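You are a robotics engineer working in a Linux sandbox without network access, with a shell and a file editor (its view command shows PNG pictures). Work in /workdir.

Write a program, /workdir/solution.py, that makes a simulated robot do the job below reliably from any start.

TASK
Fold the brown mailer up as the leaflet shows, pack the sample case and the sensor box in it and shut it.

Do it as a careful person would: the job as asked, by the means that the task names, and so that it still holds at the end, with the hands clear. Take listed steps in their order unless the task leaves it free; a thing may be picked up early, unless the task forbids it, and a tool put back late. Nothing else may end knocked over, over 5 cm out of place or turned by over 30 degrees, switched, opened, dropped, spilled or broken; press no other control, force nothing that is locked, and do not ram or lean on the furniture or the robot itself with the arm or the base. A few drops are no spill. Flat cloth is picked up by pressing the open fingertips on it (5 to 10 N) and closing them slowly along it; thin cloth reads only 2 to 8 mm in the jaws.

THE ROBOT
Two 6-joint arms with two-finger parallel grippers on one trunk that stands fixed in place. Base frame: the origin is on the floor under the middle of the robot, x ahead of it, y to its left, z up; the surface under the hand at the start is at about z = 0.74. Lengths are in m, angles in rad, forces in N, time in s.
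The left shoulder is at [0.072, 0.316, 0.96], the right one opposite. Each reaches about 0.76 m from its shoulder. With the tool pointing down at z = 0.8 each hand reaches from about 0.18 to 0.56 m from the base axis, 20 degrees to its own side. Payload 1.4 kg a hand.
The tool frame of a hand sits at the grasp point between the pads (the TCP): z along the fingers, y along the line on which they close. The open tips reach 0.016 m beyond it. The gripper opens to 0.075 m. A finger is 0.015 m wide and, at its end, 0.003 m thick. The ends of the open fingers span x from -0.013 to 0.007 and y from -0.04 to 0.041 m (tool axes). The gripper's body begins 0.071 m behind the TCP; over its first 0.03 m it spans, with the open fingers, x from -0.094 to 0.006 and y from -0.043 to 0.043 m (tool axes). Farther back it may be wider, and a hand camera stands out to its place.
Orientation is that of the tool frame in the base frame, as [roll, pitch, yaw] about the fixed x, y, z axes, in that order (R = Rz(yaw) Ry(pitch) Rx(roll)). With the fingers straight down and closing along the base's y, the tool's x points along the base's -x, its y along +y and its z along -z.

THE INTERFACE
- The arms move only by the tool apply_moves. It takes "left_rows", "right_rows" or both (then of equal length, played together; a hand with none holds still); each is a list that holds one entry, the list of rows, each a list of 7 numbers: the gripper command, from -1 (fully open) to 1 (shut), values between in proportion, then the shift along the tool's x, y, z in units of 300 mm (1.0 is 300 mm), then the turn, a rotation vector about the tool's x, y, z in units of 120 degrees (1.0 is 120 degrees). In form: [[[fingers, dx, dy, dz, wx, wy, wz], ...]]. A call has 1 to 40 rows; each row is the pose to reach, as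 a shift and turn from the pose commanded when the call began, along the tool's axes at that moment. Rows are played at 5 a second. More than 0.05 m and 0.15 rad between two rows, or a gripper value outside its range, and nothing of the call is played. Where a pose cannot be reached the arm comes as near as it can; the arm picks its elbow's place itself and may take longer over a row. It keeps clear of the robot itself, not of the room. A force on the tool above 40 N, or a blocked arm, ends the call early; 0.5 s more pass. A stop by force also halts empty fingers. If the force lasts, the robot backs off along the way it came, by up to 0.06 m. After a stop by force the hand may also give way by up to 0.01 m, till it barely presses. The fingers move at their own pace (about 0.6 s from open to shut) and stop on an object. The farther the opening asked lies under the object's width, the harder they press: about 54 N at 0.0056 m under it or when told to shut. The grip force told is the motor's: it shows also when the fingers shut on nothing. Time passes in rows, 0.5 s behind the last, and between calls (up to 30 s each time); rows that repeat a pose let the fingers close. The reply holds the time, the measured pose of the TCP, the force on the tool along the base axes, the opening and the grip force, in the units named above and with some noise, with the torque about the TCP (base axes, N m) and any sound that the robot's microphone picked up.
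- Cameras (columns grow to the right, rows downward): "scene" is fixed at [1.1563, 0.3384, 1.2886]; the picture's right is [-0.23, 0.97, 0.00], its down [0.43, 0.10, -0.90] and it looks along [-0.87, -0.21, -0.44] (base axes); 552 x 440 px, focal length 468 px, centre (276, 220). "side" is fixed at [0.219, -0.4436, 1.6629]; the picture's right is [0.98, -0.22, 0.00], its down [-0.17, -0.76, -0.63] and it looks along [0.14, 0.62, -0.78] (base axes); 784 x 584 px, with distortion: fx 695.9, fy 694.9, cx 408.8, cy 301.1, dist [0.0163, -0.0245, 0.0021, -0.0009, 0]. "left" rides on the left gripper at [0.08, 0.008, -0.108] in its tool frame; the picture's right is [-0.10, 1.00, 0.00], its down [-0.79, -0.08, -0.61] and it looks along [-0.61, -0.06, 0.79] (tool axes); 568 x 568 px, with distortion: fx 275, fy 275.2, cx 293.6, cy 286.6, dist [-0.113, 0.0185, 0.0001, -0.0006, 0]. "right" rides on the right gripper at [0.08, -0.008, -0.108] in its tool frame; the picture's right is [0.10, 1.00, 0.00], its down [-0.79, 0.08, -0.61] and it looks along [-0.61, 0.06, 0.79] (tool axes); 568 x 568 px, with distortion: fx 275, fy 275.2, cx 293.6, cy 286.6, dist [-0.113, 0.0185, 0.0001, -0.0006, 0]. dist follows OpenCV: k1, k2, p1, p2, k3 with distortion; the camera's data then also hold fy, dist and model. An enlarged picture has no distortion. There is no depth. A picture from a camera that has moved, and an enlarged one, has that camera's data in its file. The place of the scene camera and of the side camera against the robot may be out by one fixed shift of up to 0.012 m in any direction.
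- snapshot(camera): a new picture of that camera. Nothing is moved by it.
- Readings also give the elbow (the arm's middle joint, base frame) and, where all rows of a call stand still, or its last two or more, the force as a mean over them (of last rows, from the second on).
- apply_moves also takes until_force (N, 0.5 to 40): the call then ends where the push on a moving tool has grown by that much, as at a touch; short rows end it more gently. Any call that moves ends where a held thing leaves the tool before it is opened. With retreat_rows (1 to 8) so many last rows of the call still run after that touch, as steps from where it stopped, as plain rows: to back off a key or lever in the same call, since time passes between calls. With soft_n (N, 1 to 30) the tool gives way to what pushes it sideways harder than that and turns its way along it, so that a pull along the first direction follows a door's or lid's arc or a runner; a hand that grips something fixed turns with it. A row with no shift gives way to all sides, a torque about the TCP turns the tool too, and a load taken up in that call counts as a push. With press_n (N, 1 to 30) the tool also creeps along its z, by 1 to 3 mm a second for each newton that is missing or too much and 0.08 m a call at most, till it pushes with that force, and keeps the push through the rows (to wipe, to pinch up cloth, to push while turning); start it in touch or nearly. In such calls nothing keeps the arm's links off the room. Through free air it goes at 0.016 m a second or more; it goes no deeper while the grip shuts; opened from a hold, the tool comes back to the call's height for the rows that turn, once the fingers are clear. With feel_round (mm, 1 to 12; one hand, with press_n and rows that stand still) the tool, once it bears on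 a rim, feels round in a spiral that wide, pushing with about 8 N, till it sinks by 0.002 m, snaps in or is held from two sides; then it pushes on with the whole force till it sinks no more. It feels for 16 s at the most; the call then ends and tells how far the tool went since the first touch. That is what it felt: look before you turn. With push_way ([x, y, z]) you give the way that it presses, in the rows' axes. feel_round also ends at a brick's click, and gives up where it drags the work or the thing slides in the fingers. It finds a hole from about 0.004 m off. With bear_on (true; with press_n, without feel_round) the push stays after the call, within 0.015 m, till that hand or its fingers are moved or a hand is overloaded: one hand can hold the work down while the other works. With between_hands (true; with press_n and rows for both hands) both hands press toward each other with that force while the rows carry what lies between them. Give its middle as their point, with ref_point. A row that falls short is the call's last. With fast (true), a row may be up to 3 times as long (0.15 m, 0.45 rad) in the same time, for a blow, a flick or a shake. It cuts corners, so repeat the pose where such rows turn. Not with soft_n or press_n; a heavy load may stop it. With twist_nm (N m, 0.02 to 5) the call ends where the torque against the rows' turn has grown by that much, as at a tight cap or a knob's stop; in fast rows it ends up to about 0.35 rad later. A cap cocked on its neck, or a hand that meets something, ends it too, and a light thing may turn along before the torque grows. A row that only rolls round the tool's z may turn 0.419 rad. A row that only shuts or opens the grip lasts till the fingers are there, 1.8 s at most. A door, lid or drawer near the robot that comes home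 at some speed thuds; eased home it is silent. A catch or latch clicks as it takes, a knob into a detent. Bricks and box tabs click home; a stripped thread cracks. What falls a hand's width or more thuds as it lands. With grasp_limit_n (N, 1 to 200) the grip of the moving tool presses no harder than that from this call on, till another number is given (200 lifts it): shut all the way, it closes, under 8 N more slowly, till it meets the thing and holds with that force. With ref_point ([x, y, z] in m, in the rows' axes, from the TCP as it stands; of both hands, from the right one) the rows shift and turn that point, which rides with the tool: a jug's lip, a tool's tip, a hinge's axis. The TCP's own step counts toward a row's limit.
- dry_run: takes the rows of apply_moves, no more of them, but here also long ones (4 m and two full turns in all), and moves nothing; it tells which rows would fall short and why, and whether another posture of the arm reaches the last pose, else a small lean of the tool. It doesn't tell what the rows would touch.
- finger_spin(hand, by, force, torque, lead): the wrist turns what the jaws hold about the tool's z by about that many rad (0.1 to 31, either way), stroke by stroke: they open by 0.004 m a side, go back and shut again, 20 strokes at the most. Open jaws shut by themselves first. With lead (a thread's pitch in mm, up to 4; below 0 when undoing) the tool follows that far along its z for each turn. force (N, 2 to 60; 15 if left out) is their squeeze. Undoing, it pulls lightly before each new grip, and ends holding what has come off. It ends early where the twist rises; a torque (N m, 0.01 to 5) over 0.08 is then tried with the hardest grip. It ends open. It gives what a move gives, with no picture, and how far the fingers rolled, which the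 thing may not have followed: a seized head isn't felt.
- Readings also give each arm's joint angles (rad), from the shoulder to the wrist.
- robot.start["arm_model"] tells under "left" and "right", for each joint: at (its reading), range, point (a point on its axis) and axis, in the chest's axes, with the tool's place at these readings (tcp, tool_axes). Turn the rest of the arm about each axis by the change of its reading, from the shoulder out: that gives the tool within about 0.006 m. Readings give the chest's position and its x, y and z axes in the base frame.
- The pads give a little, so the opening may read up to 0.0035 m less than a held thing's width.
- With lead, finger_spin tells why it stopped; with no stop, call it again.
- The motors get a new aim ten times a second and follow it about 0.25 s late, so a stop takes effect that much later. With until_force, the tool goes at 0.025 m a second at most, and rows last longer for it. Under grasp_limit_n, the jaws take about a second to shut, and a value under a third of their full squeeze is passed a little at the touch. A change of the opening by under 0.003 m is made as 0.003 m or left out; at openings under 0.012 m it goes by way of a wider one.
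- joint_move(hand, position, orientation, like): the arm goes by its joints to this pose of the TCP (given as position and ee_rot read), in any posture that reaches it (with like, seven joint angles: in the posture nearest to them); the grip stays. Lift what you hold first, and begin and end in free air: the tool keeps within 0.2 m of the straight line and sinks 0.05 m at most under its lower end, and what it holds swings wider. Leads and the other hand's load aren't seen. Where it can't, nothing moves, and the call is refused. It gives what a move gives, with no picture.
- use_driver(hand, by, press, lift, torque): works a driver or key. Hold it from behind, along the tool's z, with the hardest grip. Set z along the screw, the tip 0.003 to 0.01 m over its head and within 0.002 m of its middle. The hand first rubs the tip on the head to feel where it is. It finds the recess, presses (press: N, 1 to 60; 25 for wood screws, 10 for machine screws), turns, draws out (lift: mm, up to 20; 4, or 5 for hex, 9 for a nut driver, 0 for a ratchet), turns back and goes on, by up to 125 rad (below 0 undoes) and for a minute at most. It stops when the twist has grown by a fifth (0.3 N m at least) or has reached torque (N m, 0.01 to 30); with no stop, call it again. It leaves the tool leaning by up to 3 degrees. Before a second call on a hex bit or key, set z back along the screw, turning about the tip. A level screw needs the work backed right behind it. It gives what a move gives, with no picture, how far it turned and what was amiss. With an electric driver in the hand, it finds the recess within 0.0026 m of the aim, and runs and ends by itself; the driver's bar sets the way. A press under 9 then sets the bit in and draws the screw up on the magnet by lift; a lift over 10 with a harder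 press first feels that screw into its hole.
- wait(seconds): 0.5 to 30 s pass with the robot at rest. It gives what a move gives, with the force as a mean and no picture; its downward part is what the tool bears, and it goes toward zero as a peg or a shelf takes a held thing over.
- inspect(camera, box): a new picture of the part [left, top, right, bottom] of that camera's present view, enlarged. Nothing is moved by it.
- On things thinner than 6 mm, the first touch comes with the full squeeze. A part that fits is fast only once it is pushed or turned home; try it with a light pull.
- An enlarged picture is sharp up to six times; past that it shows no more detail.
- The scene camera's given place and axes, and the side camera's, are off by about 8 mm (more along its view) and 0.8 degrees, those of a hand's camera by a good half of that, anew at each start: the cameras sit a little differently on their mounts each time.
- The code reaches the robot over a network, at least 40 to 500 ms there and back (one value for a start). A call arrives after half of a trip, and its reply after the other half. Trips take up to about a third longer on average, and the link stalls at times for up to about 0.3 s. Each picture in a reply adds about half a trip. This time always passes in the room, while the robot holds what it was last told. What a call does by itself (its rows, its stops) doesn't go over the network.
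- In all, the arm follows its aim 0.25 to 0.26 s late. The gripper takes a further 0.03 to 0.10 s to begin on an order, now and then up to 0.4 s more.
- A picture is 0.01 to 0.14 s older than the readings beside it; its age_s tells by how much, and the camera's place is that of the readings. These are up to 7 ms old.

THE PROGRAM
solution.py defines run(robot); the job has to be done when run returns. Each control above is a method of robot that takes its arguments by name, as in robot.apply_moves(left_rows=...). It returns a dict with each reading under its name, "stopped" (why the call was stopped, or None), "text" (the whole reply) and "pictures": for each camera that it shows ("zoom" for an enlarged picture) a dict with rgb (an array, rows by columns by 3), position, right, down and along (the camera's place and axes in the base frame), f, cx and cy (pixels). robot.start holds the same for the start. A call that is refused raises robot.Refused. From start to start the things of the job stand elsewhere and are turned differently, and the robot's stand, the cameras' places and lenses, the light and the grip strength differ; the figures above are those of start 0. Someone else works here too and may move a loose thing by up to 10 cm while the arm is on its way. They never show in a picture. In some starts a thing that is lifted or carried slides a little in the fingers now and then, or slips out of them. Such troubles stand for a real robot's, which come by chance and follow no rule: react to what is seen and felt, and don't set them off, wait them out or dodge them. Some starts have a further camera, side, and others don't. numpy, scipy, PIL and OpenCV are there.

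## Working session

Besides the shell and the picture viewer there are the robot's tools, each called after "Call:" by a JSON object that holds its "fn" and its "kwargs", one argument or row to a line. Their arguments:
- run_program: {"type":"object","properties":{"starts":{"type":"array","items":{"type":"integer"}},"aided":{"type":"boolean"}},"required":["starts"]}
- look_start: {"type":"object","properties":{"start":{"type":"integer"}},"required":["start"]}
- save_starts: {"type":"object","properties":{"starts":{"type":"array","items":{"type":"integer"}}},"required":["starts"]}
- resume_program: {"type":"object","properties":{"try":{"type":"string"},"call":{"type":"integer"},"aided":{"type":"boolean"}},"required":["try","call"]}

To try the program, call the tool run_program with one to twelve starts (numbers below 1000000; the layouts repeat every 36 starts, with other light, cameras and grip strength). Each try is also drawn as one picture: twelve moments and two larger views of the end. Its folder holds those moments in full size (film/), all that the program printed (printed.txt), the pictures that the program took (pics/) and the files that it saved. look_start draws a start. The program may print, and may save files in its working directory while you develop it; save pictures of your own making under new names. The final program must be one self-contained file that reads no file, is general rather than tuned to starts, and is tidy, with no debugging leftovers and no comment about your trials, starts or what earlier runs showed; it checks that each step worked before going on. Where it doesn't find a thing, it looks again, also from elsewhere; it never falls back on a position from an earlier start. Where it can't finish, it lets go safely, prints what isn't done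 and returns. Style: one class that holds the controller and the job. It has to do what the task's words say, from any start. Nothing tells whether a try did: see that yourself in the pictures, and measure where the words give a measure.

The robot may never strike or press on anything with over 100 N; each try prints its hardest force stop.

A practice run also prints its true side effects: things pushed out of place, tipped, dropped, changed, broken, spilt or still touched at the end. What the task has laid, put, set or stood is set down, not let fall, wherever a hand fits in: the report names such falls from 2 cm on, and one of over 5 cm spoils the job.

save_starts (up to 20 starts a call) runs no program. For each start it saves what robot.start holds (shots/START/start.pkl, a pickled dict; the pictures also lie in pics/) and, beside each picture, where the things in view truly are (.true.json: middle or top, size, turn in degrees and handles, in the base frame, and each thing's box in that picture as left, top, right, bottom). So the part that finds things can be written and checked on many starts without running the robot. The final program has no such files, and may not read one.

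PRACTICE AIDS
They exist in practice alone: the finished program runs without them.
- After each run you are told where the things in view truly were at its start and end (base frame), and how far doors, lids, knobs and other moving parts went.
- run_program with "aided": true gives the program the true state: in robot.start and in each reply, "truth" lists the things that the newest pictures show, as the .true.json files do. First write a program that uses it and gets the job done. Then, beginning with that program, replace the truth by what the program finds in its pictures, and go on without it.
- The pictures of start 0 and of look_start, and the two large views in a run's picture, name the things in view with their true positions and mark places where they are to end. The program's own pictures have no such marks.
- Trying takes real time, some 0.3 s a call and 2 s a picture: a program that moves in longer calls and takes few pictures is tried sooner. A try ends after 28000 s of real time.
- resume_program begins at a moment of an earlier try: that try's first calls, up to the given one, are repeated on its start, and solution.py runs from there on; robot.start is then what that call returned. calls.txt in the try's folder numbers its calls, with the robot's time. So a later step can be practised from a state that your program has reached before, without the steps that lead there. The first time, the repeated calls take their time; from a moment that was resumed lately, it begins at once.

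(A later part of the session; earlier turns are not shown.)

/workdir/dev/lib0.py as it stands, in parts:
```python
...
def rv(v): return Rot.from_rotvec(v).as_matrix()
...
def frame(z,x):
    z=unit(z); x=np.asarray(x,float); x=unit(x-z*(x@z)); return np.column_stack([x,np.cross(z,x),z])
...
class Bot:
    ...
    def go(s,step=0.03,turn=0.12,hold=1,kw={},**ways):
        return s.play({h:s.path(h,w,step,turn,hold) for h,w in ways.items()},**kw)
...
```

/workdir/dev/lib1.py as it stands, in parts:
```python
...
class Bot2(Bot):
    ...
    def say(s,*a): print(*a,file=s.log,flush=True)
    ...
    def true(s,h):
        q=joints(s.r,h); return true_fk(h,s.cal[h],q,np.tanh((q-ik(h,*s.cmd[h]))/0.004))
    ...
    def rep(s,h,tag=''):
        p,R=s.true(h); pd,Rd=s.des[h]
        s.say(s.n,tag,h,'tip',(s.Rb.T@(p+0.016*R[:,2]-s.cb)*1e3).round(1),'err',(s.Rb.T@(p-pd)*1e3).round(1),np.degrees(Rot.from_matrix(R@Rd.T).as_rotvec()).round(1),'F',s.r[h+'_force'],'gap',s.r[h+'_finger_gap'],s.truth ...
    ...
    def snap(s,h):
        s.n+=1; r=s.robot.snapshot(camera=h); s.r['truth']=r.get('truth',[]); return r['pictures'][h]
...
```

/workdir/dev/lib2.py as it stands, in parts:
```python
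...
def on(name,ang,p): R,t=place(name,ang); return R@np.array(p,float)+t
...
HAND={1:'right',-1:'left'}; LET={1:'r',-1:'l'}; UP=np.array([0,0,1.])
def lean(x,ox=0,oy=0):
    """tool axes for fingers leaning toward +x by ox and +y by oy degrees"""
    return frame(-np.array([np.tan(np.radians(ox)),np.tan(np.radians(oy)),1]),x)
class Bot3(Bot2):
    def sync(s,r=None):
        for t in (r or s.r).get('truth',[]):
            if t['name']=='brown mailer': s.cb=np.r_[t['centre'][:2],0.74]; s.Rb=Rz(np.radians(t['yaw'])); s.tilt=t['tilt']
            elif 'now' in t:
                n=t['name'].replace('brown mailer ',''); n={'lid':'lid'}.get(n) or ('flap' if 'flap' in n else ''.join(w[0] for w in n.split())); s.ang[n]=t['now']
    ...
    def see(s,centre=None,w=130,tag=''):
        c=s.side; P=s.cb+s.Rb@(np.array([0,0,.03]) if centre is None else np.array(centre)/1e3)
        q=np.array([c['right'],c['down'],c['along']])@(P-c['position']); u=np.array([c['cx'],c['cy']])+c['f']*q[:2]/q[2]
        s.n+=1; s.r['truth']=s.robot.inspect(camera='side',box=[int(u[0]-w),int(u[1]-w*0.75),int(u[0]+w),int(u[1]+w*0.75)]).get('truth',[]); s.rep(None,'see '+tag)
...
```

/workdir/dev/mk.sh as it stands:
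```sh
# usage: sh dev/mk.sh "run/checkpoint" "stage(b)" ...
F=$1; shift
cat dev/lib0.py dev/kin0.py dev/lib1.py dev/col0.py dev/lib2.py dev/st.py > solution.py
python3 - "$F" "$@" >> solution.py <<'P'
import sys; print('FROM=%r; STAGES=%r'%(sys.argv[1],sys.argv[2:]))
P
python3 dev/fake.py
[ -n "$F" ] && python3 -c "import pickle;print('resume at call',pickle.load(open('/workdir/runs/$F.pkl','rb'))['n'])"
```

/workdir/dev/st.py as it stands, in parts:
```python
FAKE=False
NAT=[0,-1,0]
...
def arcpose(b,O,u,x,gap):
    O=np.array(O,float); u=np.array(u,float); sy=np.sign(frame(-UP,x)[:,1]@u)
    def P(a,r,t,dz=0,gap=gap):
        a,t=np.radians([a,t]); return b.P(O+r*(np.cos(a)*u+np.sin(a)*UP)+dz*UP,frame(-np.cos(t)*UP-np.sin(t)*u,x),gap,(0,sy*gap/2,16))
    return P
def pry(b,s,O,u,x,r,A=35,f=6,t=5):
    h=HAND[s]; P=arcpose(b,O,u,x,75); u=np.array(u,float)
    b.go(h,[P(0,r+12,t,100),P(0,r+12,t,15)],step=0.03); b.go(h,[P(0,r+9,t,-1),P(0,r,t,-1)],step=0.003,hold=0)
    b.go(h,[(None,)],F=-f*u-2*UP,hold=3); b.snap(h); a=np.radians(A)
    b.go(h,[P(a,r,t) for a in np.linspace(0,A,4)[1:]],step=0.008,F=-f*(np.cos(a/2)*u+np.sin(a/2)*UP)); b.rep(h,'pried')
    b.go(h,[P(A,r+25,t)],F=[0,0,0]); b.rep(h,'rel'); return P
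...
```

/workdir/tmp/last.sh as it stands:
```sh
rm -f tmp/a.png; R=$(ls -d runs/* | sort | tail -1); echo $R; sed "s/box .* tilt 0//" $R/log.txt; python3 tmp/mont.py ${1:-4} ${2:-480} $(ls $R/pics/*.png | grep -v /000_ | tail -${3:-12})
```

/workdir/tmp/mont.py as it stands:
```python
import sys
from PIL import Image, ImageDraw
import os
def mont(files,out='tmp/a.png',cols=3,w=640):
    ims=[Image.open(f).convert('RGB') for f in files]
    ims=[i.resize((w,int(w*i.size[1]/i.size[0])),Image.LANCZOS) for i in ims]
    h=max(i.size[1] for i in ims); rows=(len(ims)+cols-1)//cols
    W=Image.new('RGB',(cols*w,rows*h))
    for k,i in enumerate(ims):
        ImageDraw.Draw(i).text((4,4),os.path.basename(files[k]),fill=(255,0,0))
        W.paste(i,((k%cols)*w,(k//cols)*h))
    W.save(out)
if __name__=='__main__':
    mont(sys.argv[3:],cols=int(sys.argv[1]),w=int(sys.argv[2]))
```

Call:
{"fn": "resume_program", "kwargs": {
  "try": "020_start14",
  "call": 12,
  "aided": true
}}

```text
start 14: the program crashed; ended at 56 s after 21 calls; force stops 0; side effects: mailer is still touched; picture: runs/023_start14/film.png
truly, at the start (base frame, m): brown mailer middle [0.366, 0.078, 0.741], turned -94.0 degrees; sample case middle [0.484, 0.337, 0.749], turned -36.0 degrees; brown mailer inside top [0.37, 0.078, 0.743], turned -94.0 degrees; sensor box middle [0.458, -0.275, 0.75], turned -55.0 degrees; brown mailer right wall top middle [0.352, -0.098, 0.741], turned to 0.0 degrees (shut 90.0, open 0.0); brown mailer right outer wall middle [0.355, -0.062, 0.741], turned to 0.0 degrees (shut 90.0, open 0.0); brown mailer right inner wall middle [0.349, -0.133, 0.741], turned to 0.0 degrees (shut 90.0, open 0.0); brown mailer right front ear middle [0.258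, -0.049, 0.741], turned to -0.0 degrees (shut 90.0, open 0.0); brown mailer right back ear middle [0.453, -0.063, 0.741], turned to 0.0 degrees (shut 90.0, open 0.0); brown mailer front wall middle [0.267, 0.086, 0.741], turned to 0.0 degrees (shut 90.0, open 0.0); brown mailer back wall middle [0.465, 0.071, 0.741], turned to -0.0 degrees (shut 90.0, open 0.0); brown mailer right lid wing middle [0.554, -0.058, 0.741], turned to 0.0 degrees (shut 90.0, open 0.0); brown mailer left inner wall middle [0.382, 0.29, 0.741], turned to 0.0 degrees (shut 90.0, open 0.0); brown mailer lid middle [0.562, 0.063, 0.741], turned to -0.0 degrees (shut 90.0, open 0.0); brown mailer left front ear middle [0.278, 0.22, 0.741], turned to -0.0 degrees (shut 90.0, open 0.0); brown mailer left wall top middle [0.379, 0.255, 0.741], turned to 0.0 degrees (shut 90.0, open 0.0)
truly, at the end (base frame, m): brown mailer middle [0.393, 0.001, 0.741], turned -90.0 degrees; sample case middle [0.484, 0.337, 0.749], turned -36.0 degrees; brown mailer inside top [0.397, 0.001, 0.743], turned -90.0 degrees; sensor box middle [0.466, -0.293, 0.75], turned -60.0 degrees; brown mailer left outer wall middle [0.392, 0.142, 0.742], turned to 0.0 degrees (shut 90.0, open 0.0); brown mailer back wall middle [0.492, 0.002, 0.742], turned to 0.0 degrees (shut 90.0, open 0.0); brown mailer right front ear middle [0.296, -0.134, 0.742], turned to 0.0 degrees (shut 90.0, open 0.0); brown mailer left back ear middle [0.49, 0.137, 0.742], turned to 0.0 degrees (shut 90.0, open 0.0); brown mailer front wall middle [0.294, 0.001, 0.742], turned to 0.5 degrees (shut 90.0, open 0.0); brown mailer left wall top middle [0.392, 0.178, 0.742], turned to -0.0 degrees (shut 90.0, open 0.0); brown mailer right outer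 wall middle [0.394, -0.14, 0.742], turned to 0.1 degrees (shut 90.0, open 0.0); brown mailer left front ear middle [0.294, 0.135, 0.742], turned to 0.0 degrees (shut 90.0, open 0.0); brown mailer right wall top middle [0.394, -0.175, 0.742], turned to 0.1 degrees (shut 90.0, open 0.0); brown mailer left inner wall middle [0.391, 0.214, 0.742], turned to -0.0 degrees (shut 90.0, open 0.0); brown mailer right inner wall middle [0.395, -0.211, 0.742], turned to 0.1 degrees (shut 90.0, open 0.0); brown mailer lid middle [0.589, 0.003, 0.742], turned to -0.0 degrees (shut 90.0, open 0.0)
truly, parts that move: brown mailer right wall top turns from 90 (shut) to 0 (open) degrees: 0 at the start, 0 to 0.1 on the way, 0.1 at the end; brown mailer right outer wall turns from 90 (shut) to 0 (open) degrees: 0 at the start, 0 to 0.1 on the way, 0.1 at the end; brown mailer right inner wall turns from 90 (shut) to 0 (open) degrees: 0 at the start, 0 to 0.1 on the way, 0.1 at the end; brown mailer right front ear turns from 90 (shut) to 0 (open) degrees: -0 at the start, -0 to -0 on the way, 0 at the end; brown mailer right back ear turns from 90 (shut) to 0 (open) degrees: 0 at the start, 0 to 0 on the way, 0 at the end; brown mailer front wall turns from 90 (shut) to 0 (open) degrees: 0 at the start, 0 to 0.5 on the way, 0.5 at the end; brown mailer back wall turns from 90 (shut) to 0 (open) degrees: -0 at the start, -0 to -0 on the way, 0 at the end; brown mailer right lid wing turns from 90 (shut) to 0 (open) degrees: 0 at the start, 0 to 0 on the way, 0 at the end
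Traceback (most recent call last):
  File "solution.py", line 259, in run
    for st in STAGES: b.say('==',st); eval(st); b.save(''.join(c for c in st.replace('(b','',1) if c.isalnum() or c=='-'))
                                      ~~~~^^^^
  File "<string>", line 1, in <module>
  File "solution.py", line 353, in front
    else: raise Exception
          ^^^^^^^^^^^^^^^
Exception
```

```bash
cd /workdir; sh tmp/last.sh 4 400 8; cat runs/023_start14/calls.txt | tail -12
```

```text
runs/023_start14
== front(b)
17 pried r err [-12  30   2] gap 75 box [392.   1.] -90.0 
18 rel r err [3 3 0] gap 75 box [392.   1.] -90.0 
19 cam   box [392.   1.] -90.0 
24 pried r err [-14  36   4] gap 75 box [393.   1.] -90.0 
25 rel r err [ 2  3 -1] gap 75 box [393.   1.] -90.0 
26 cam   box [393.   1.] -90.0 
31 pried r err [-9 19  1] gap 75 box [393.   1.] -90.0 
32 rel r err [2 2 0] gap 75 box [393.   1.] -90.0 
33 cam   box [393.   1.] -90.0 
22 40.8 s apply_moves
23 41.0 s snapshot
24 43.8 s apply_moves
25 45.1 s apply_moves
26 45.3 s snapshot
27 47.4 s apply_moves
28 50.1 s apply_moves
29 51.6 s apply_moves
30 51.7 s snapshot
31 54.5 s apply_moves
32 55.8 s apply_moves
33 55.9 s snapshot
```

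View /workdir/tmp/a.png

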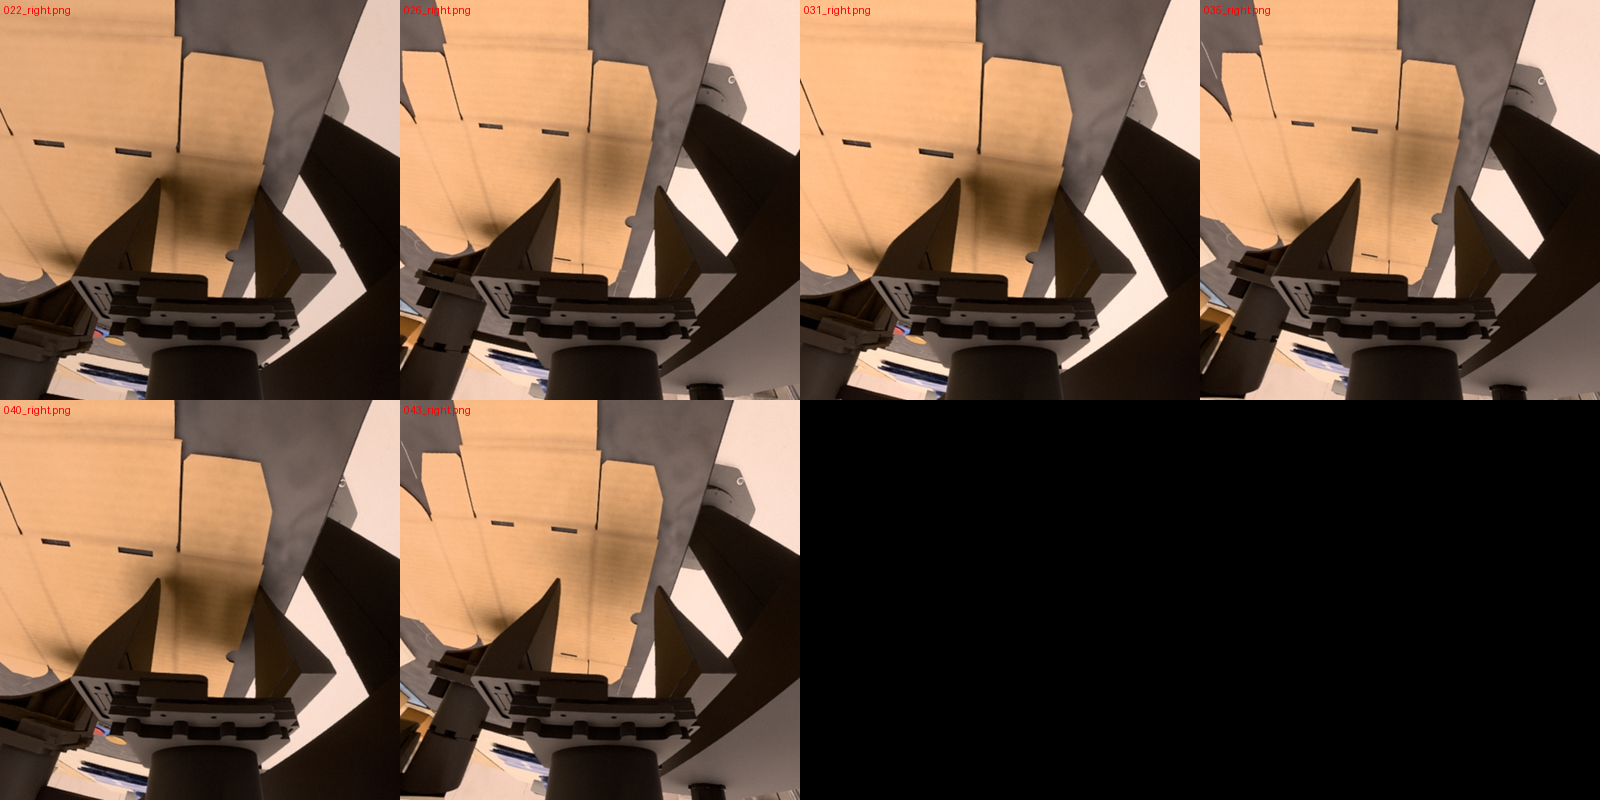

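View /workdir/runs/023_start14/film.png

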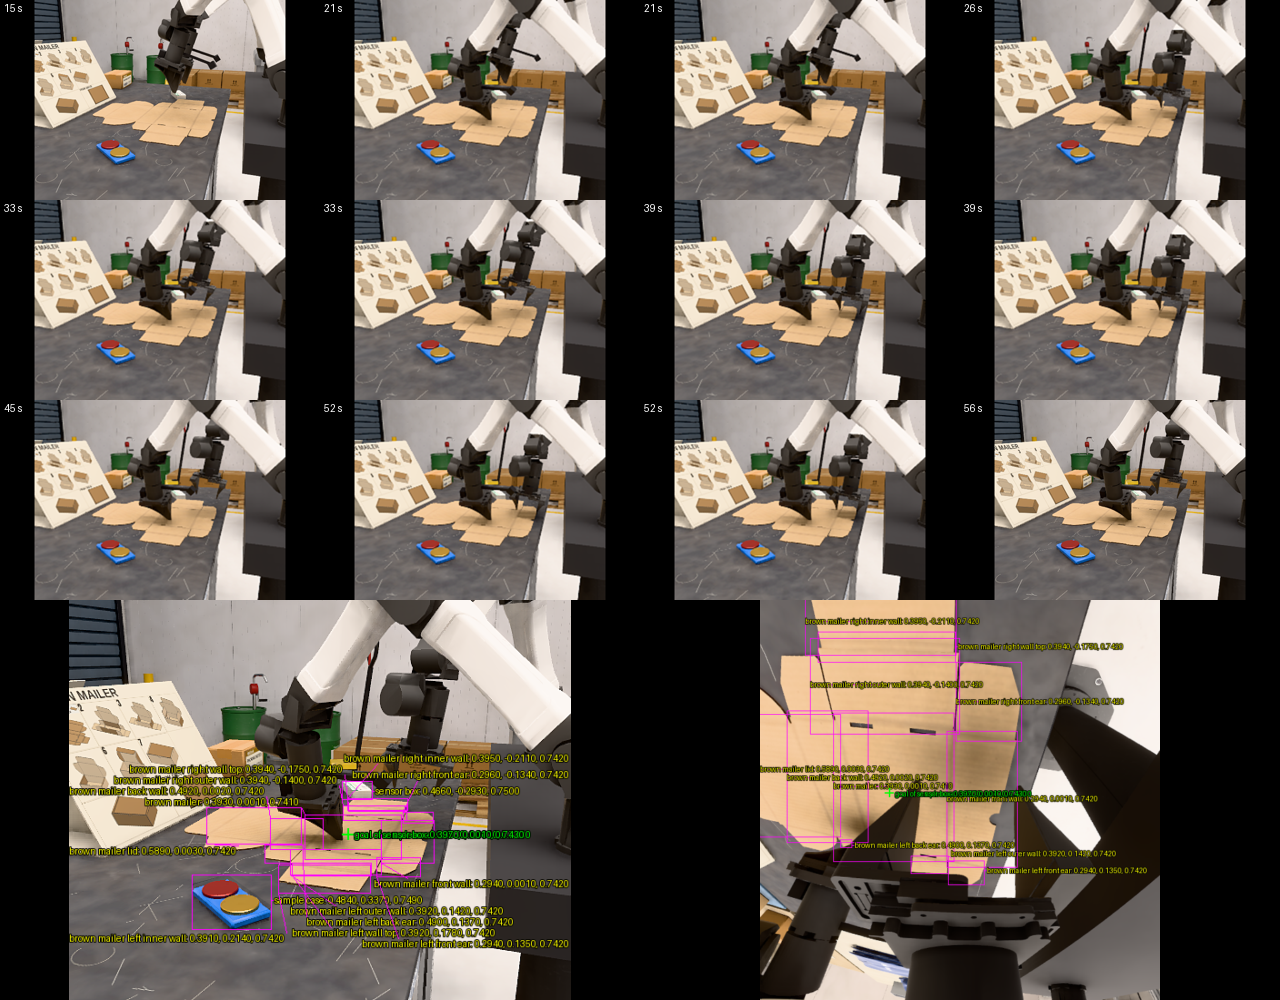

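```bash
cd /workdir; cat >> dev/st.py <<'E'
def diag(b,f,t,A):
    h='right'; u=np.array([0,-1.,0]); r=63.5; P=arcpose(b,[80,-66.5,0],u,[1,0,0],75)
    b.go(h,[P(0,r+12,t,40),P(0,r+12,t,15)],F=[0,0,0],step=0.03); b.go(h,[P(0,r+9,t,-1),P(0,r,t,-1)],step=0.003,hold=0); b.rep(h,'at')
    b.go(h,[(None,)],F=-f*u-2*UP,hold=3); b.snap(h); b.rep(h,f"{b.r['right_force']} {np.degrees(Rot.from_matrix(b.true(h)[1]@b.des[h][1].T).as_rotvec()).round(1)}")
    b.go(h,[P(A,r,t)],step=0.008,F=-f*u,hold=0); b.rep(h,f'{b.r["right_force"]} pried {b.ang.get("fw")}')
    b.go(h,[P(A,r+25,t)],F=[0,0,0])
def pe(b,s,t,y=100,**k): pry(b,s,[105*s,y*t,0],[s,0,0],NAT,62,**k)
def spat(b,s=1,t=60,psi=45,A=40,r=50,xin=110):
    h=HAND[s]; ps,tt=np.radians([psi,t]); u=np.array([s*np.cos(ps),-np.sin(ps),0]); x=np.array([-s*np.sin(ps),-np.cos(ps),0])
    R=frame(-np.cos(tt)*UP-np.sin(tt)*u,x); pt=(0,37.5*np.sign(R[:,1]@u),16)
    def P(X,a=0,dz=2,r=r): return b.P(on('fw',{'fw':a},[X*s,-66.5-r,0])+dz*UP,rv([-np.radians(a/2),0,0])@R,75,pt)
    b.go(h,[P(185,0,50),P(180,0,15)],step=0.02); b.go(h,[P(178)],step=0.004,F=[0,0,-1]); b.snap(h); b.rep(h,'down')
    b.go(h,[P(130)],step=0.008); b.rep(h,'in'); b.go(h,[P(xin)],step=0.004); b.snap(h); b.rep(h,'in')
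    for a in range(10,A+1,10): b.go(h,[P(xin-a/5,a)],step=0.005,F=[0,0,1]); b.rep(h,f'{a} {b.r[h+"_force"]}')
    b.see([100,-90,20],90); b.go(h,[P(xin,15),P(150,10),P(190,10,20)],F=[0,0,0],step=0.012); b.rep(h,'out')
    b.go(h,[b.P([150,-130,90],lean(NAT),75)]); b.see()
E
sh dev/mk.sh 020_start14/hold-1-4520NAT28-20 "diag(b,7,6,6)" "diag(b,9,6,12)" "pe(b,1,-1)" "spat(b)"
```

```text
== diag(b,7,6,6)
== diag(b,9,6,12)
== pe(b,1,-1)
== spat(b)
LIMIT right [-0.1109  0.1962  3.1034 -1.0064  0.8103  0.9837]

resume at call 12
```

```bash
cd /workdir; sh dev/mk.sh 020_start14/hold-1-4520NAT28-20 "diag(b,7,6,6)" "diag(b,9,6,12)" "pe(b,1,-1)" "spat(b,psi=35)"
```

```text
== diag(b,7,6,6)
== diag(b,9,6,12)
== pe(b,1,-1)
== spat(b,psi=35)
LIMIT right [ 0.2609  0.7662  2.9648 -1.5393  0.9591  1.1459]

resume at call 12
```

Call:
{"fn": "resume_program", "kwargs": {
  "try": "020_start14",
  "call": 12,
  "aided": true
}}

```text
start 14: the program crashed; ended at 58 s after 19 calls; force stops 0; side effects: mailer is still touched; picture: runs/024_start14/film.png
truly, at the start (base frame, m): brown mailer middle [0.366, 0.078, 0.741], turned -94.0 degrees; sample case middle [0.484, 0.337, 0.749], turned -36.0 degrees; brown mailer inside top [0.37, 0.078, 0.743], turned -94.0 degrees; sensor box middle [0.458, -0.275, 0.75], turned -55.0 degrees; brown mailer right wall top middle [0.352, -0.098, 0.741], turned to 0.0 degrees (shut 90.0, open 0.0); brown mailer right outer wall middle [0.355, -0.062, 0.741], turned to 0.0 degrees (shut 90.0, open 0.0); brown mailer right inner wall middle [0.349, -0.133, 0.741], turned to 0.0 degrees (shut 90.0, open 0.0); brown mailer right front ear middle [0.258, -0.049, 0.741], turned to -0.0 degrees (shut 90.0, open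 0.0); brown mailer right back ear middle [0.453, -0.063, 0.741], turned to 0.0 degrees (shut 90.0, open 0.0); brown mailer front wall middle [0.267, 0.086, 0.741], turned to 0.0 degrees (shut 90.0, open 0.0); brown mailer back wall middle [0.465, 0.071, 0.741], turned to -0.0 degrees (shut 90.0, open 0.0); brown mailer right lid wing middle [0.554, -0.058, 0.741], turned to 0.0 degrees (shut 90.0, open 0.0); brown mailer left inner wall middle [0.382, 0.29, 0.741], turned to 0.0 degrees (shut 90.0, open 0.0); brown mailer lid middle [0.562, 0.063, 0.741], turned to -0.0 degrees (shut 90.0, open 0.0); brown mailer left front ear middle [0.278, 0.22, 0.741], turned to -0.0 degrees (shut 90.0, open 0.0); brown mailer left wall top middle [0.379, 0.255, 0.741], turned to 0.0 degrees (shut 90.0, open 0.0)
truly, at the end (base frame, m): brown mailer middle [0.393, 0.001, 0.741], turned -90.0 degrees; sample case middle [0.484, 0.337, 0.749], turned -36.0 degrees; brown mailer inside top [0.397, 0.001, 0.743], turned -90.0 degrees; sensor box middle [0.466, -0.293, 0.75], turned -60.0 degrees; brown mailer right front ear middle [0.296, -0.134, 0.747], turned to 11.0 degrees (shut 90.0, open 0.0); brown mailer left outer wall middle [0.392, 0.142, 0.742], turned to 0.0 degrees (shut 90.0, open 0.0); brown mailer back wall middle [0.492, 0.002, 0.741], turned to 0.0 degrees (shut 90.0, open 0.0); brown mailer left back ear middle [0.49, 0.137, 0.742], turned to 0.0 degrees (shut 90.0, open 0.0); brown mailer left wall top middle [0.392, 0.178, 0.742], turned to -0.0 degrees (shut 90.0, open 0.0); brown mailer front wall middle [0.294, 0.001, 0.742], turned to 0.0 degrees (shut 90.0, open 0.0); brown mailer right wall top middle [0.394, -0.175, 0.742], turned to 0.1 degrees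 (shut 90.0, open 0.0); brown mailer right inner wall middle [0.395, -0.211, 0.742], turned to 0.1 degrees (shut 90.0, open 0.0); brown mailer left front ear middle [0.294, 0.135, 0.742], turned to 0.0 degrees (shut 90.0, open 0.0); brown mailer right outer wall middle [0.394, -0.14, 0.742], turned to 0.1 degrees (shut 90.0, open 0.0); brown mailer left inner wall middle [0.391, 0.214, 0.742], turned to -0.0 degrees (shut 90.0, open 0.0); brown mailer lid middle [0.59, 0.003, 0.742], turned to -0.0 degrees (shut 90.0, open 0.0)
truly, parts that move: brown mailer right wall top turns from 90 (shut) to 0 (open) degrees: 0 at the start, 0 to 0.1 on the way, 0.1 at the end; brown mailer right outer wall turns from 90 (shut) to 0 (open) degrees: 0 at the start, 0 to 0.1 on the way, 0.1 at the end; brown mailer right inner wall turns from 90 (shut) to 0 (open) degrees: 0 at the start, 0 to 0.1 on the way, 0.1 at the end; brown mailer right front ear turns from 90 (shut) to 0 (open) degrees: -0 at the start, -0 to 32.8 on the way, 11 at the end; brown mailer right back ear turns from 90 (shut) to 0 (open) degrees: 0 at the start, 0 to 0 on the way, 0 at the end; brown mailer front wall turns from 90 (shut) to 0 (open) degrees: 0 at the start, 0 to 8 on the way, 0 at the end; brown mailer back wall turns from 90 (shut) to 0 (open) degrees: -0 at the start, -0 to -0 on the way, 0 at the end; brown mailer right lid wing turns from 90 (shut) to 0 (open) degrees: 0 at the start, 0 to 0 on the way, 0 at the end
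Traceback (most recent call last):
  File "solution.py", line 259, in run
    for st in STAGES: b.say('==',st); eval(st); b.save(''.join(c for c in st.replace('(b','',1) if c.isalnum() or c=='-'))
                                      ~~~~^^^^
  File "<string>", line 1, in <module>
  File "solution.py", line 367, in spat
    b.go(h,[P(185,0,50),P(180,0,15)],step=0.02); b.go(h,[P(178)],step=0.004,F=[0,0,-1]); b.snap(h); b.rep(h,'down')
    ~~~~^^^^^^^^^^^^^^^^^^^^^^^^^^^^^^^^^^^^^^^
  File "solution.py", line 240, in go
    return s.mv(**{h:way},F={} if F is None else {h:s.Rb@np.array(F,float)},**k)
           ~~~~^^^^^^^^^^^^^^^^^^^^^^^^^^^^^^^^^^^^^^^^^^^^^^^^^^^^^^^^^^^^^^^^^
  File "solution.py", line 134, in mv
    assert 'out of reach' not in r['text']
           ^^^^^^^^^^^^^^^^^^^^^^^^^^^^^^^
AssertionError
```

```bash
cd /workdir; sh tmp/last.sh 4 400 4
```

```text
runs/024_start14
== diag(b,7,6,6)
14 at r err [  1 -10  -1] gap 75 box [392.   1.] -90.0 
16 [-8.6, -3.6, 6.3] [-0.1  0.6  0.4] r err [2 1 1] gap 75 box [392.   1.] -90.0 
17 [-6.6, 0.3, -4.7] pried 0.0 r err [ 2  1 -7] gap 75 box [392.   1.] -90.0 
CHECKPOINT diag766 18
== diag(b,9,6,12)
20 at r err [ 3 -8 -1] gap 75 box [392.   1.] -90.0 
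22 [-11.4, -5.5, 4.6] [-0.2  0.1  0.2] r err [2 2 1] gap 75 box [392.   1.] -90.0 
23 [-7.1, -1.1, -5.8] pried 1.0 r err [ 4  3 -4] gap 75 box [393.   1.] -90.0 fw=8
CHECKPOINT diag9612 24
== pe(b,1,-1)
29 pried r err [ 0 -4 -2] gap 75 box [393.   1.] -90.0 rfe=33 fw=-0
30 rel r err [-4 -3  1] gap 75 box [393.   1.] -90.0 rfe=11
CHECKPOINT pe1-1 30
== spat(b,psi=35)
   > right hand out of reach, approached as far as the arm can: row 14 (row 14: the arm would meet the robot's body; short by 0.012 m and 0.017 rad)
```

```bash
cd /workdir; cat >> dev/st.py <<'E'
def diag(b,f,t,k=0,x=80,As=(12,18,24,30,36,42)):
    h='right'; u=np.array([0,-1.,0]); r=63.5; P=arcpose(b,[x,-66.5,0],u,[1,0,0],75)
    b.go(h,[P(0,r+12,t,60),P(0,r+12,t,15)],F=[0,0,0],step=0.03); b.go(h,[P(0,r+9,t,-1),P(0,r,t,-1)],step=0.003,hold=0)
    b.go(h,[(None,)],F=-f*u-2*UP,hold=3); b.snap(h)
    for A in As:
        a=np.radians(A); b.go(h,[P(A,r,t-k*A)],step=0.008,F=-f*(np.cos(a)*u+np.sin(a)*UP)+3*UP,hold=0); b.sync()
        p,R=b.true(h); tip=b.Rb.T@(p+R@[0,0.0375*np.sign((b.Rb.T@R)[:,1]@u),0.016]-b.cb)*1e3
        b.say(A,b.ang['fw'],'tip angle %.1f r %.1f x %.1f'%(np.degrees(np.arctan2(tip[2],-tip[1]-66.5)),np.hypot(tip[2],tip[1]+66.5),tip[0]),b.r['right_force'],np.degrees(Rot.from_matrix(R@b.des[h][1].T).as_rotvec()).round(1))
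        if A>12 and b.ang['fw']<3 and not FAKE: break
    b.go(h,[P(A,r+25,t)],F=[0,0,0]); b.rep(h)
    assert b.ang['fw']<4
E
sh dev/mk.sh 020_start14/hold-1-4520NAT28-20 "diag(b,9,6)" "diag(b,13,6)" "diag(b,9,6,0.5)"
```

```text
== diag(b,9,6)
== diag(b,13,6)
== diag(b,9,6,0.5)

resume at call 12
```

Call:
{"fn": "resume_program", "kwargs": {
  "try": "020_start14",
  "call": 12,
  "aided": true
}}

```text
start 14: the program ran to its end; ended at 54 s after 21 calls; force stops 0; side effects: mailer is still touched; picture: runs/025_start14/film.png
truly, at the start (base frame, m): brown mailer middle [0.366, 0.078, 0.741], turned -94.0 degrees; sample case middle [0.484, 0.337, 0.749], turned -36.0 degrees; brown mailer inside top [0.37, 0.078, 0.743], turned -94.0 degrees; sensor box middle [0.458, -0.275, 0.75], turned -55.0 degrees; brown mailer right wall top middle [0.352, -0.098, 0.741], turned to 0.0 degrees (shut 90.0, open 0.0); brown mailer right outer wall middle [0.355, -0.062, 0.741], turned to 0.0 degrees (shut 90.0, open 0.0); brown mailer right inner wall middle [0.349, -0.133, 0.741], turned to 0.0 degrees (shut 90.0, open 0.0); brown mailer right front ear middle [0.258, -0.049, 0.741], turned to -0.0 degrees (shut 90.0, open 0.0); brown mailer right back ear middle [0.453, -0.063, 0.741], turned to 0.0 degrees (shut 90.0, open 0.0); brown mailer front wall middle [0.267, 0.086, 0.741], turned to 0.0 degrees (shut 90.0, open 0.0); brown mailer back wall middle [0.465, 0.071, 0.741], turned to -0.0 degrees (shut 90.0, open 0.0); brown mailer right lid wing middle [0.554, -0.058, 0.741], turned to 0.0 degrees (shut 90.0, open 0.0); brown mailer left inner wall middle [0.382, 0.29, 0.741], turned to 0.0 degrees (shut 90.0, open 0.0); brown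 mailer lid middle [0.562, 0.063, 0.741], turned to -0.0 degrees (shut 90.0, open 0.0); brown mailer left front ear middle [0.278, 0.22, 0.741], turned to -0.0 degrees (shut 90.0, open 0.0); brown mailer left wall top middle [0.379, 0.255, 0.741], turned to 0.0 degrees (shut 90.0, open 0.0)
truly, at the end (base frame, m): brown mailer middle [0.405, 0.002, 0.741], turned -84.0 degrees; sample case middle [0.484, 0.337, 0.749], turned -36.0 degrees; brown mailer inside top [0.409, 0.003, 0.743], turned -84.0 degrees; sensor box middle [0.468, -0.295, 0.75], turned -62.0 degrees; brown mailer right front ear middle [0.322, -0.142, 0.742], turned to 0.0 degrees (shut 90.0, open 0.0); brown mailer front wall middle [0.307, -0.008, 0.742], turned to 1.0 degrees (shut 90.0, open 0.0); brown mailer left outer wall middle [0.391, 0.143, 0.742], turned to 0.0 degrees (shut 90.0, open 0.0); brown mailer back wall middle [0.504, 0.012, 0.742], turned to 0.0 degrees (shut 90.0, open 0.0); brown mailer left back ear middle [0.489, 0.146, 0.742], turned to 0.1 degrees (shut 90.0, open 0.0); brown mailer left wall top middle [0.387, 0.178, 0.742], turned to -0.0 degrees (shut 90.0, open 0.0); brown mailer right outer wall middle [0.42, -0.138, 0.742], turned to 0.1 degrees (shut 90.0, open 0.0); brown mailer left front ear middle [0.294, 0.126, 0.742], turned to 0.0 degrees (shut 90.0, open 0.0); brown mailer right wall top middle [0.423, -0.174, 0.742], turned to 0.1 degrees (shut 90.0, open 0.0); brown mailer left inner wall middle [0.384, 0.213, 0.742], turned to -0.0 degrees (shut 90.0, open 0.0); brown mailer right inner wall middle [0.427, -0.209, 0.742], turned to 0.1 degrees (shut 90.0, open 0.0); brown mailer lid middle [0.601, 0.022, 0.742], turned to -0.0 degrees (shut 90.0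, open 0.0)
truly, parts that move: brown mailer right wall top turns from 90 (shut) to 0 (open) degrees: 0 at the start, 0 to 0.1 on the way, 0.1 at the end; brown mailer right outer wall turns from 90 (shut) to 0 (open) degrees: 0 at the start, 0 to 0.1 on the way, 0.1 at the end; brown mailer right inner wall turns from 90 (shut) to 0 (open) degrees: 0 at the start, 0 to 0.1 on the way, 0.1 at the end; brown mailer right front ear turns from 90 (shut) to 0 (open) degrees: -0 at the start, -0 to -0 on the way, 0 at the end; brown mailer right back ear turns from 90 (shut) to 0 (open) degrees: 0 at the start, 0 to 0 on the way, 0 at the end; brown mailer front wall turns from 90 (shut) to 0 (open) degrees: 0 at the start, 0 to 1 on the way, 1 at the end; brown mailer back wall turns from 90 (shut) to 0 (open) degrees: -0 at the start, -0 to -0 on the way, 0 at the end; brown mailer right lid wing turns from 90 (shut) to 0 (open) degrees: 0 at the start, 0 to 0 on the way, 0 at the end
```

```bash
cd /workdir; sh tmp/last.sh 4 400 4
```

```text
runs/025_start14
== diag(b,9,6)
12 0.8 tip angle 16.1 r 45.7 x 74.5 [-2.3, -0.1, -6.0] [ 1.3 -3.5  0.4]
18 0.8 tip angle 65.5 r 29.0 x 60.9 [-1.1, 0.5, -4.1] [ 4.2 -9.8  0.1]
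19  r err [ 4  0 -1] gap 75 box [393.   1.] -89.0 
CHECKPOINT diag96 19
== diag(b,13,6)
12 0.8 tip angle 9.8 r 57.6 x 82.1 [-3.9, -1.9, -5.6] [-1.2 -3.7  0.7]
18 0.3 tip angle 110.7 r 39.2 x 59.8 [-1.6, -0.5, -2.5] [  5.3 -15.9  -0.9]
26  r err [ 4  2 -1] gap 75 box [401.   2.] -86.0 
CHECKPOINT diag136 26
== diag(b,9,6,0.5)
12 1.0 tip angle 27.9 r 29.9 x 64.7 [-0.8, -1.8, 1.3] [ 3.4 -8.3  0.1]
18 1.0 tip angle 94.6 r 25.0 x 64.0 [-6.9, -6.0, 2.2] [  5.  -12.9   0.2]
33  r err [-4  3  1] gap 75 box [405.   2.] -84.0 
CHECKPOINT diag9605 33
```

```bash
cd /workdir; cat >> dev/st.py <<'E'
def zipf(b,t=40,A=40,p=9,d0=36,d1=24):
    h='right'; u=np.array([0,-1.,0])
    def P(d,a,r,dz=1.5): return arcpose(b,[105+d,-66.5,0],u,[1,0,0],75)(a,r,t,dz)
    b.go(h,[P(d0,0,72,40),P(d0,0,72,15)],step=0.025); b.go(h,[P(d0,0,70)],step=0.004,F=[0,0,-1]); b.go(h,[P(d0,0,61-p)],step=0.004); b.snap(h); b.rep(h,'in')
    b.go(h,[P(d1,8,61-p)],step=0.004,F=[0,0,0]); b.rep(h,'slid')
    for a in range(20,A+1,10): b.go(h,[P(d1,a,61-p-a/4)],step=0.005); b.rep(h,f'{a} {b.r[h+"_force"]}')
    b.snap(h); b.go(h,[P(d1,20,50),P(d1,10,80,5)],step=0.012); b.rep(h,'out')
    if FAKE: b.ang['fw']=15
def frontw(b,x=45,A=135):
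    P=arcpose(b,[x,-66.5,0],[0,-1,0],[1,0,0],75); h='right'
    b.go(h,[P(0,76,30,4)]+[P(a,48,30,2) for a in range(0,31,15)],step=0.008); b.rep(h,'swept')
    for A0 in(45,90): b.go(h,[P(a,48,25,2) for a in range(A0,A0+46,15)],step=0.008); b.rep(h,f'swept {b.r[h+"_force"]}')
    b.see(); b.go(h,[P(a,48,25,3) for a in range(A,59,-15)]+[P(50,78,25),P(55,100,15,10)],step=0.015); b.rep(h,'rel')
    if FAKE: b.ang['fw']=62
def spatb(b,t=60,r=50,As=(10,20,40,60,80,100),roll=0.0):
    h='right'; tt=np.radians(t); u=np.array([1.,0,0]); R=frame(-np.cos(tt)*UP-np.sin(tt)*u,NAT); pt=(0,37.5*np.sign(R[:,1]@u),16)
    def P(X,a=0,dz=2,r=r): return b.P(on('bw',{'bw':a},[X,66.5+r,0])+dz*UP+[0,4*np.sin(np.radians(a)),0],R,75,pt)
    b.go(h,[P(185,0,60),P(180,0,15)],step=0.02); b.go(h,[P(178,r=40)],step=0.004,F=[0,0,-1]); b.snap(h); b.rep(h,'down')
    b.go(h,[P(145,r=40),P(125)],step=0.008); b.rep(h,'in'); b.go(h,[P(112)],step=0.004); b.snap(h); b.rep(h,'in'); a0=0
    for a in As: b.go(h,[P(max(85,112-v),v) for v in np.linspace(a0,a,3)[1:]],step=0.006,F=[0,0,0]); b.rep(h,f'{a} {b.r[h+"_force"]}'); a0=a
    b.see(w=170); b.go(h,[P(85,v) for v in range(a0,39,-10)]+[P(190,40)],step=0.012); b.rep(h,'out'); b.see(w=170)
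E
sh dev/mk.sh 024_start14/pe1-1 "zipf(b)" "frontw(b)" "pe(b,1,1,92)" "spatb(b)"
```

```text
== zipf(b)
== frontw(b)
CLEARANCE 43 ((0.006284922860891468), (13), (19))
CLEARANCE 45 ((0.00782478669496127), (13), (19))
== pe(b,1,1,92)
== spatb(b)

resume at call 30
```

```bash
cd /workdir; sh dev/mk.sh 024_start14/pe1-1 "zipf(b)" "frontw(b,65)" "pe(b,1,1,92)" "spatb(b)"
```

```text
== zipf(b)
== frontw(b,65)
== pe(b,1,1,92)
== spatb(b)

resume at call 30
```

Call:
{"fn": "resume_program", "kwargs": {
  "try": "024_start14",
  "call": 30,
  "aided": true
}}

```text
start 14: the program crashed; ended at 61 s after 2 calls; force stops 0; side effects: mailer is still touched; picture: runs/026_start14/film.png
truly, at the start (base frame, m): brown mailer middle [0.366, 0.078, 0.741], turned -94.0 degrees; sample case middle [0.484, 0.337, 0.749], turned -36.0 degrees; brown mailer inside top [0.37, 0.078, 0.743], turned -94.0 degrees; sensor box middle [0.458, -0.275, 0.75], turned -55.0 degrees; brown mailer right wall top middle [0.352, -0.098, 0.741], turned to 0.0 degrees (shut 90.0, open 0.0); brown mailer right outer wall middle [0.355, -0.062, 0.741], turned to 0.0 degrees (shut 90.0, open 0.0); brown mailer right inner wall middle [0.349, -0.133, 0.741], turned to 0.0 degrees (shut 90.0, open 0.0); brown mailer right front ear middle [0.258, -0.049, 0.741], turned to -0.0 degrees (shut 90.0, open 0.0); brown mailer right back ear middle [0.453, -0.063, 0.741], turned to 0.0 degrees (shut 90.0, open 0.0); brown mailer front wall middle [0.267, 0.086, 0.741], turned to 0.0 degrees (shut 90.0, open 0.0); brown mailer back wall middle [0.465, 0.071, 0.741], turned to -0.0 degrees (shut 90.0, open 0.0); brown mailer right lid wing middle [0.554, -0.058, 0.741],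 turned to 0.0 degrees (shut 90.0, open 0.0); brown mailer left inner wall middle [0.382, 0.29, 0.741], turned to 0.0 degrees (shut 90.0, open 0.0); brown mailer lid middle [0.562, 0.063, 0.741], turned to -0.0 degrees (shut 90.0, open 0.0); brown mailer left front ear middle [0.278, 0.22, 0.741], turned to -0.0 degrees (shut 90.0, open 0.0); brown mailer left wall top middle [0.379, 0.255, 0.741], turned to 0.0 degrees (shut 90.0, open 0.0)
truly, at the end (base frame, m): brown mailer middle [0.393, 0.001, 0.741], turned -90.0 degrees; sample case middle [0.484, 0.337, 0.749], turned -36.0 degrees; brown mailer inside top [0.397, 0.001, 0.743], turned -90.0 degrees; sensor box middle [0.466, -0.293, 0.75], turned -60.0 degrees; brown mailer right front ear middle [0.296, -0.134, 0.747], turned to 11.0 degrees (shut 90.0, open 0.0); brown mailer left outer wall middle [0.392, 0.142, 0.742], turned to 0.0 degrees (shut 90.0, open 0.0); brown mailer back wall middle [0.492, 0.002, 0.741], turned to 0.0 degrees (shut 90.0, open 0.0); brown mailer left back ear middle [0.49, 0.137, 0.742], turned to 0.0 degrees (shut 90.0, open 0.0); brown mailer left wall top middle [0.392, 0.178, 0.742], turned to -0.0 degrees (shut 90.0, open 0.0); brown mailer right outer wall middle [0.394, -0.14, 0.742], turned to 0.1 degrees (shut 90.0, open 0.0); brown mailer front wall middle [0.294, 0.001, 0.742], turned to 0.0 degrees (shut 90.0, open 0.0); brown mailer right wall top middle [0.394, -0.175, 0.742], turned to 0.1 degrees (shut 90.0, open 0.0); brown mailer left front ear middle [0.294, 0.135, 0.742], turned to 0.0 degrees (shut 90.0, open 0.0); brown mailer right inner wall middle [0.395, -0.211, 0.742], turned to 0.1 degrees (shut 90.0, open 0.0); brown mailer left inner wall middle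 [0.391, 0.214, 0.742], turned to -0.0 degrees (shut 90.0, open 0.0); brown mailer lid middle [0.59, 0.003, 0.742], turned to -0.0 degrees (shut 90.0, open 0.0)
truly, parts that move: brown mailer right wall top turns from 90 (shut) to 0 (open) degrees: 0 at the start, 0 to 0.1 on the way, 0.1 at the end; brown mailer right outer wall turns from 90 (shut) to 0 (open) degrees: 0 at the start, 0 to 0.1 on the way, 0.1 at the end; brown mailer right inner wall turns from 90 (shut) to 0 (open) degrees: 0 at the start, 0 to 0.1 on the way, 0.1 at the end; brown mailer right front ear turns from 90 (shut) to 0 (open) degrees: -0 at the start, -0 to 32.8 on the way, 11 at the end; brown mailer right back ear turns from 90 (shut) to 0 (open) degrees: 0 at the start, 0 to 0 on the way, 0 at the end; brown mailer front wall turns from 90 (shut) to 0 (open) degrees: 0 at the start, 0 to 8 on the way, 0 at the end; brown mailer back wall turns from 90 (shut) to 0 (open) degrees: -0 at the start, -0 to -0 on the way, 0 at the end; brown mailer right lid wing turns from 90 (shut) to 0 (open) degrees: 0 at the start, 0 to 0 on the way, 0 at the end
Traceback (most recent call last):
  File "solution.py", line 259, in run
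    for st in STAGES: b.say('==',st); eval(st); b.save(''.join(c for c in st.replace('(b','',1) if c.isalnum() or c=='-'))
                                      ~~~~^^^^
  File "<string>", line 1, in <module>
  File "solution.py", line 386, in zipf
    b.go(h,[P(d0,0,72,40),P(d0,0,72,15)],step=0.025); b.go(h,[P(d0,0,70)],step=0.004,F=[0,0,-1]); b.go(h,[P(d0,0,61-p)],step=0.004); b.snap(h); b.rep(h,'in')
                                                      ~~~~^^^^^^^^^^^^^^^^^^^^^^^^^^^^^^^^^^^^^^
  File "solution.py", line 240, in go
    return s.mv(**{h:way},F={} if F is None else {h:s.Rb@np.array(F,float)},**k)
           ~~~~^^^^^^^^^^^^^^^^^^^^^^^^^^^^^^^^^^^^^^^^^^^^^^^^^^^^^^^^^^^^^^^^^
  File "solution.py", line 134, in mv
    assert 'out of reach' not in r['text']
           ^^^^^^^^^^^^^^^^^^^^^^^^^^^^^^^
AssertionError
```

```bash
cd /workdir; sh tmp/last.sh 4 400 8
```

```text
runs/026_start14
== zipf(b)
   > right hand out of reach, approached as far as the arm can: row 4 (row 4: the arm would meet the robot's body; short by 0.007 m and 0.017 rad)ls: cannot access 'runs/026_start14/pics/*.png': No such file or directory
Traceback (most recent call last):
  File "/workdir/tmp/mont.py", line 14, in <module>
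    mont(sys.argv[3:],cols=int(sys.argv[1]),w=int(sys.argv[2]))
    ~~~~^^^^^^^^^^^^^^^^^^^^^^^^^^^^^^^^^^^^^^^^^^^^^^^^^^^^^^^
  File "/workdir/tmp/mont.py", line 7, in mont
    h=max(i.size[1] for i in ims); rows=(len(ims)+cols-1)//cols
ValueError: max() iterable argument is empty
```

```bash
cd /workdir; ls shots/14 shots/14/pics | head -20; grep -h "would meet\|out of reach" runs/*/log.txt runs/*/printed.txt 2>/dev/null | cut -c1-220 | sort | uniq | head -20; cat dev/fake.py; python3 tmp/mont.py 3 550 shots/9/pics/000_scene.png shots/30/pics/000_scene.png shots/3/pics/000_scene.png
```

```text
shots/14:
pics
start.pkl

shots/14/pics:
000_left.json
000_left.png
000_left.true.json
000_right.json
000_right.png
000_right.true.json
000_scene.json
000_scene.png
000_scene.true.json
000_side.json
000_side.png
000_side.true.json
    assert 'out of reach' not in r['text']
   > right hand out of reach, approached as far as the arm can: row 1 (row 1: joint 4 at its end (1 is at the shoulder); short by 0.012 m and 0.017 rad)
   > right hand out of reach, approached as far as the arm can: row 12 (row 12: the arm would meet the robot's body; short by 0.009 m and 0.0 rad)
   > right hand out of reach, approached as far as the arm can: row 14 (row 14: the arm would meet the robot's body; short by 0.012 m and 0.017 rad)
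   > right hand out of reach, approached as far as the arm can: row 18 (row 18: joint 4 at its end (1 is at the shoulder); short by 0.013 m and 0.07 rad)
   > right hand out of reach, approached as far as the arm can: row 3 (row 3: joint 4 at its end (1 is at the shoulder); short by 0.01 m and 0.035 rad)
   > right hand out of reach, approached as far as the arm can: row 3 (row 3: the arm would meet the robot's body; short by 0.008 m and 0.035 rad)
   > right hand out of reach, approached as far as the arm can: row 4 (row 4: the arm would meet the robot's body; short by 0.007 m and 0.017 rad)
   > right hand out of reach, approached as far as the arm can: row 6 (row 6: the arm would meet the other arm; short by 0.003 m and 0.07 rad)
   > right hand out of reach, approached as far as the arm can: row 6 (row 6: the arm would meet the robot's body; short by 0.007 m and 0.017 rad)
left hand out of reach, approached as far as the arm can: row 18 (row 18: the arm would meet the other arm; short by 0.029 m and 0.0 rad)
nat 60 left hand would fall short: row 1 (row 1: the arm would meet the other arm; short by 0.009 m and 0.0 rad; another posture of the arm reaches the last pose)
out 60 left hand would fall short: row 1 (row 1: the arm would meet the other arm; short by 0.056 m and 0.209 rad; another posture of the arm reaches the last pose)
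out 70 left hand would fall short: row 1 (row 1: the arm would meet the other arm; short by 0.046 m and 0.175 rad; another posture of the arm reaches the last pose)
out 80 left hand would fall short: row 1 (row 1: the arm would meet the other arm; short by 0.035 m and 0.14 rad; another posture of the arm reaches the last pose)
out 90 left hand would fall short: row 1 (row 1: the arm would meet the other arm; short by 0.023 m and 0.087 rad; another posture of the arm reaches the last pose)
right hand out of reach, approached as far as the arm can: row 18 (row 18: the arm would meet the other arm; short by 0.018 m and 0.052 rad)
right hand would fall short: row 1 (row 1: the arm would meet the other arm; short by 0.023 m and 0.07 rad; another posture of the arm reaches the last pose)
right hand would fall short: row 1 (row 1: the arm would meet the other arm; short by 0.034 m and 0.105 rad; another posture of the arm reaches the last pose)
right hand would fall short: row 1 (row 1: the arm would meet the other arm; short by 0.036 m and 0.105 rad; another posture of the arm reaches the last pose)
import sys,os,pickle
src=open('/workdir/solution.py').read(); exec(src); FAKE=True
class Fake:
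    def __init__(s,n):
        s.start=pickle.load(open(f'/workdir/shots/{n}/start.pkl','rb'))
    def fake(s,b): s.pose=dict(b.cmd); s.r=dict(b.r); s.r['text']=''; s.r['truth']=[]; s.r['stopped']=None
    def apply_moves(s,**k):
        for h in SIDE:
            if h+'_rows' in k:
                w=k[h+'_rows'][0][-1]; p,R=s.pose[h]; p=p+R@np.array(w[1:4])*0.3; R=R@rv(np.array(w[4:])*np.radians(120)); s.pose[h]=(p,R)
                s.r[h+'_position']=list(p); s.r[h+'_ee_rot']=list(Rot.from_matrix(R).as_euler('xyz')); s.r[h+'_joint angles']=list(np.insert(ik(h,p,R),2,0)); s.r[h+'_finger_gap']=0.0375*(1-w[0])
        return dict(s.r)
    def inspect(s,**k): return {'pictures':{'zoom':None}}
    def snapshot(s,camera): return {'pictures':{camera:None}}
    def wait(s,**k): return dict(s.r)
os.makedirs('/workdir/tmp/fake',exist_ok=True); os.chdir('/workdir/tmp/fake')
try: run(Fake(14))
finally:
    out=[]
    for l in open('log.txt'):
        if l.startswith(('LIMIT','CLEAR','TOUCH','==')) and not(out and l[:8]==out[-1][:8]=='LIMIT '+l[6:8]): out.append(l.replace('np.float64','').replace('np.int64',''))
    print(''.join(out)[:2500])
```

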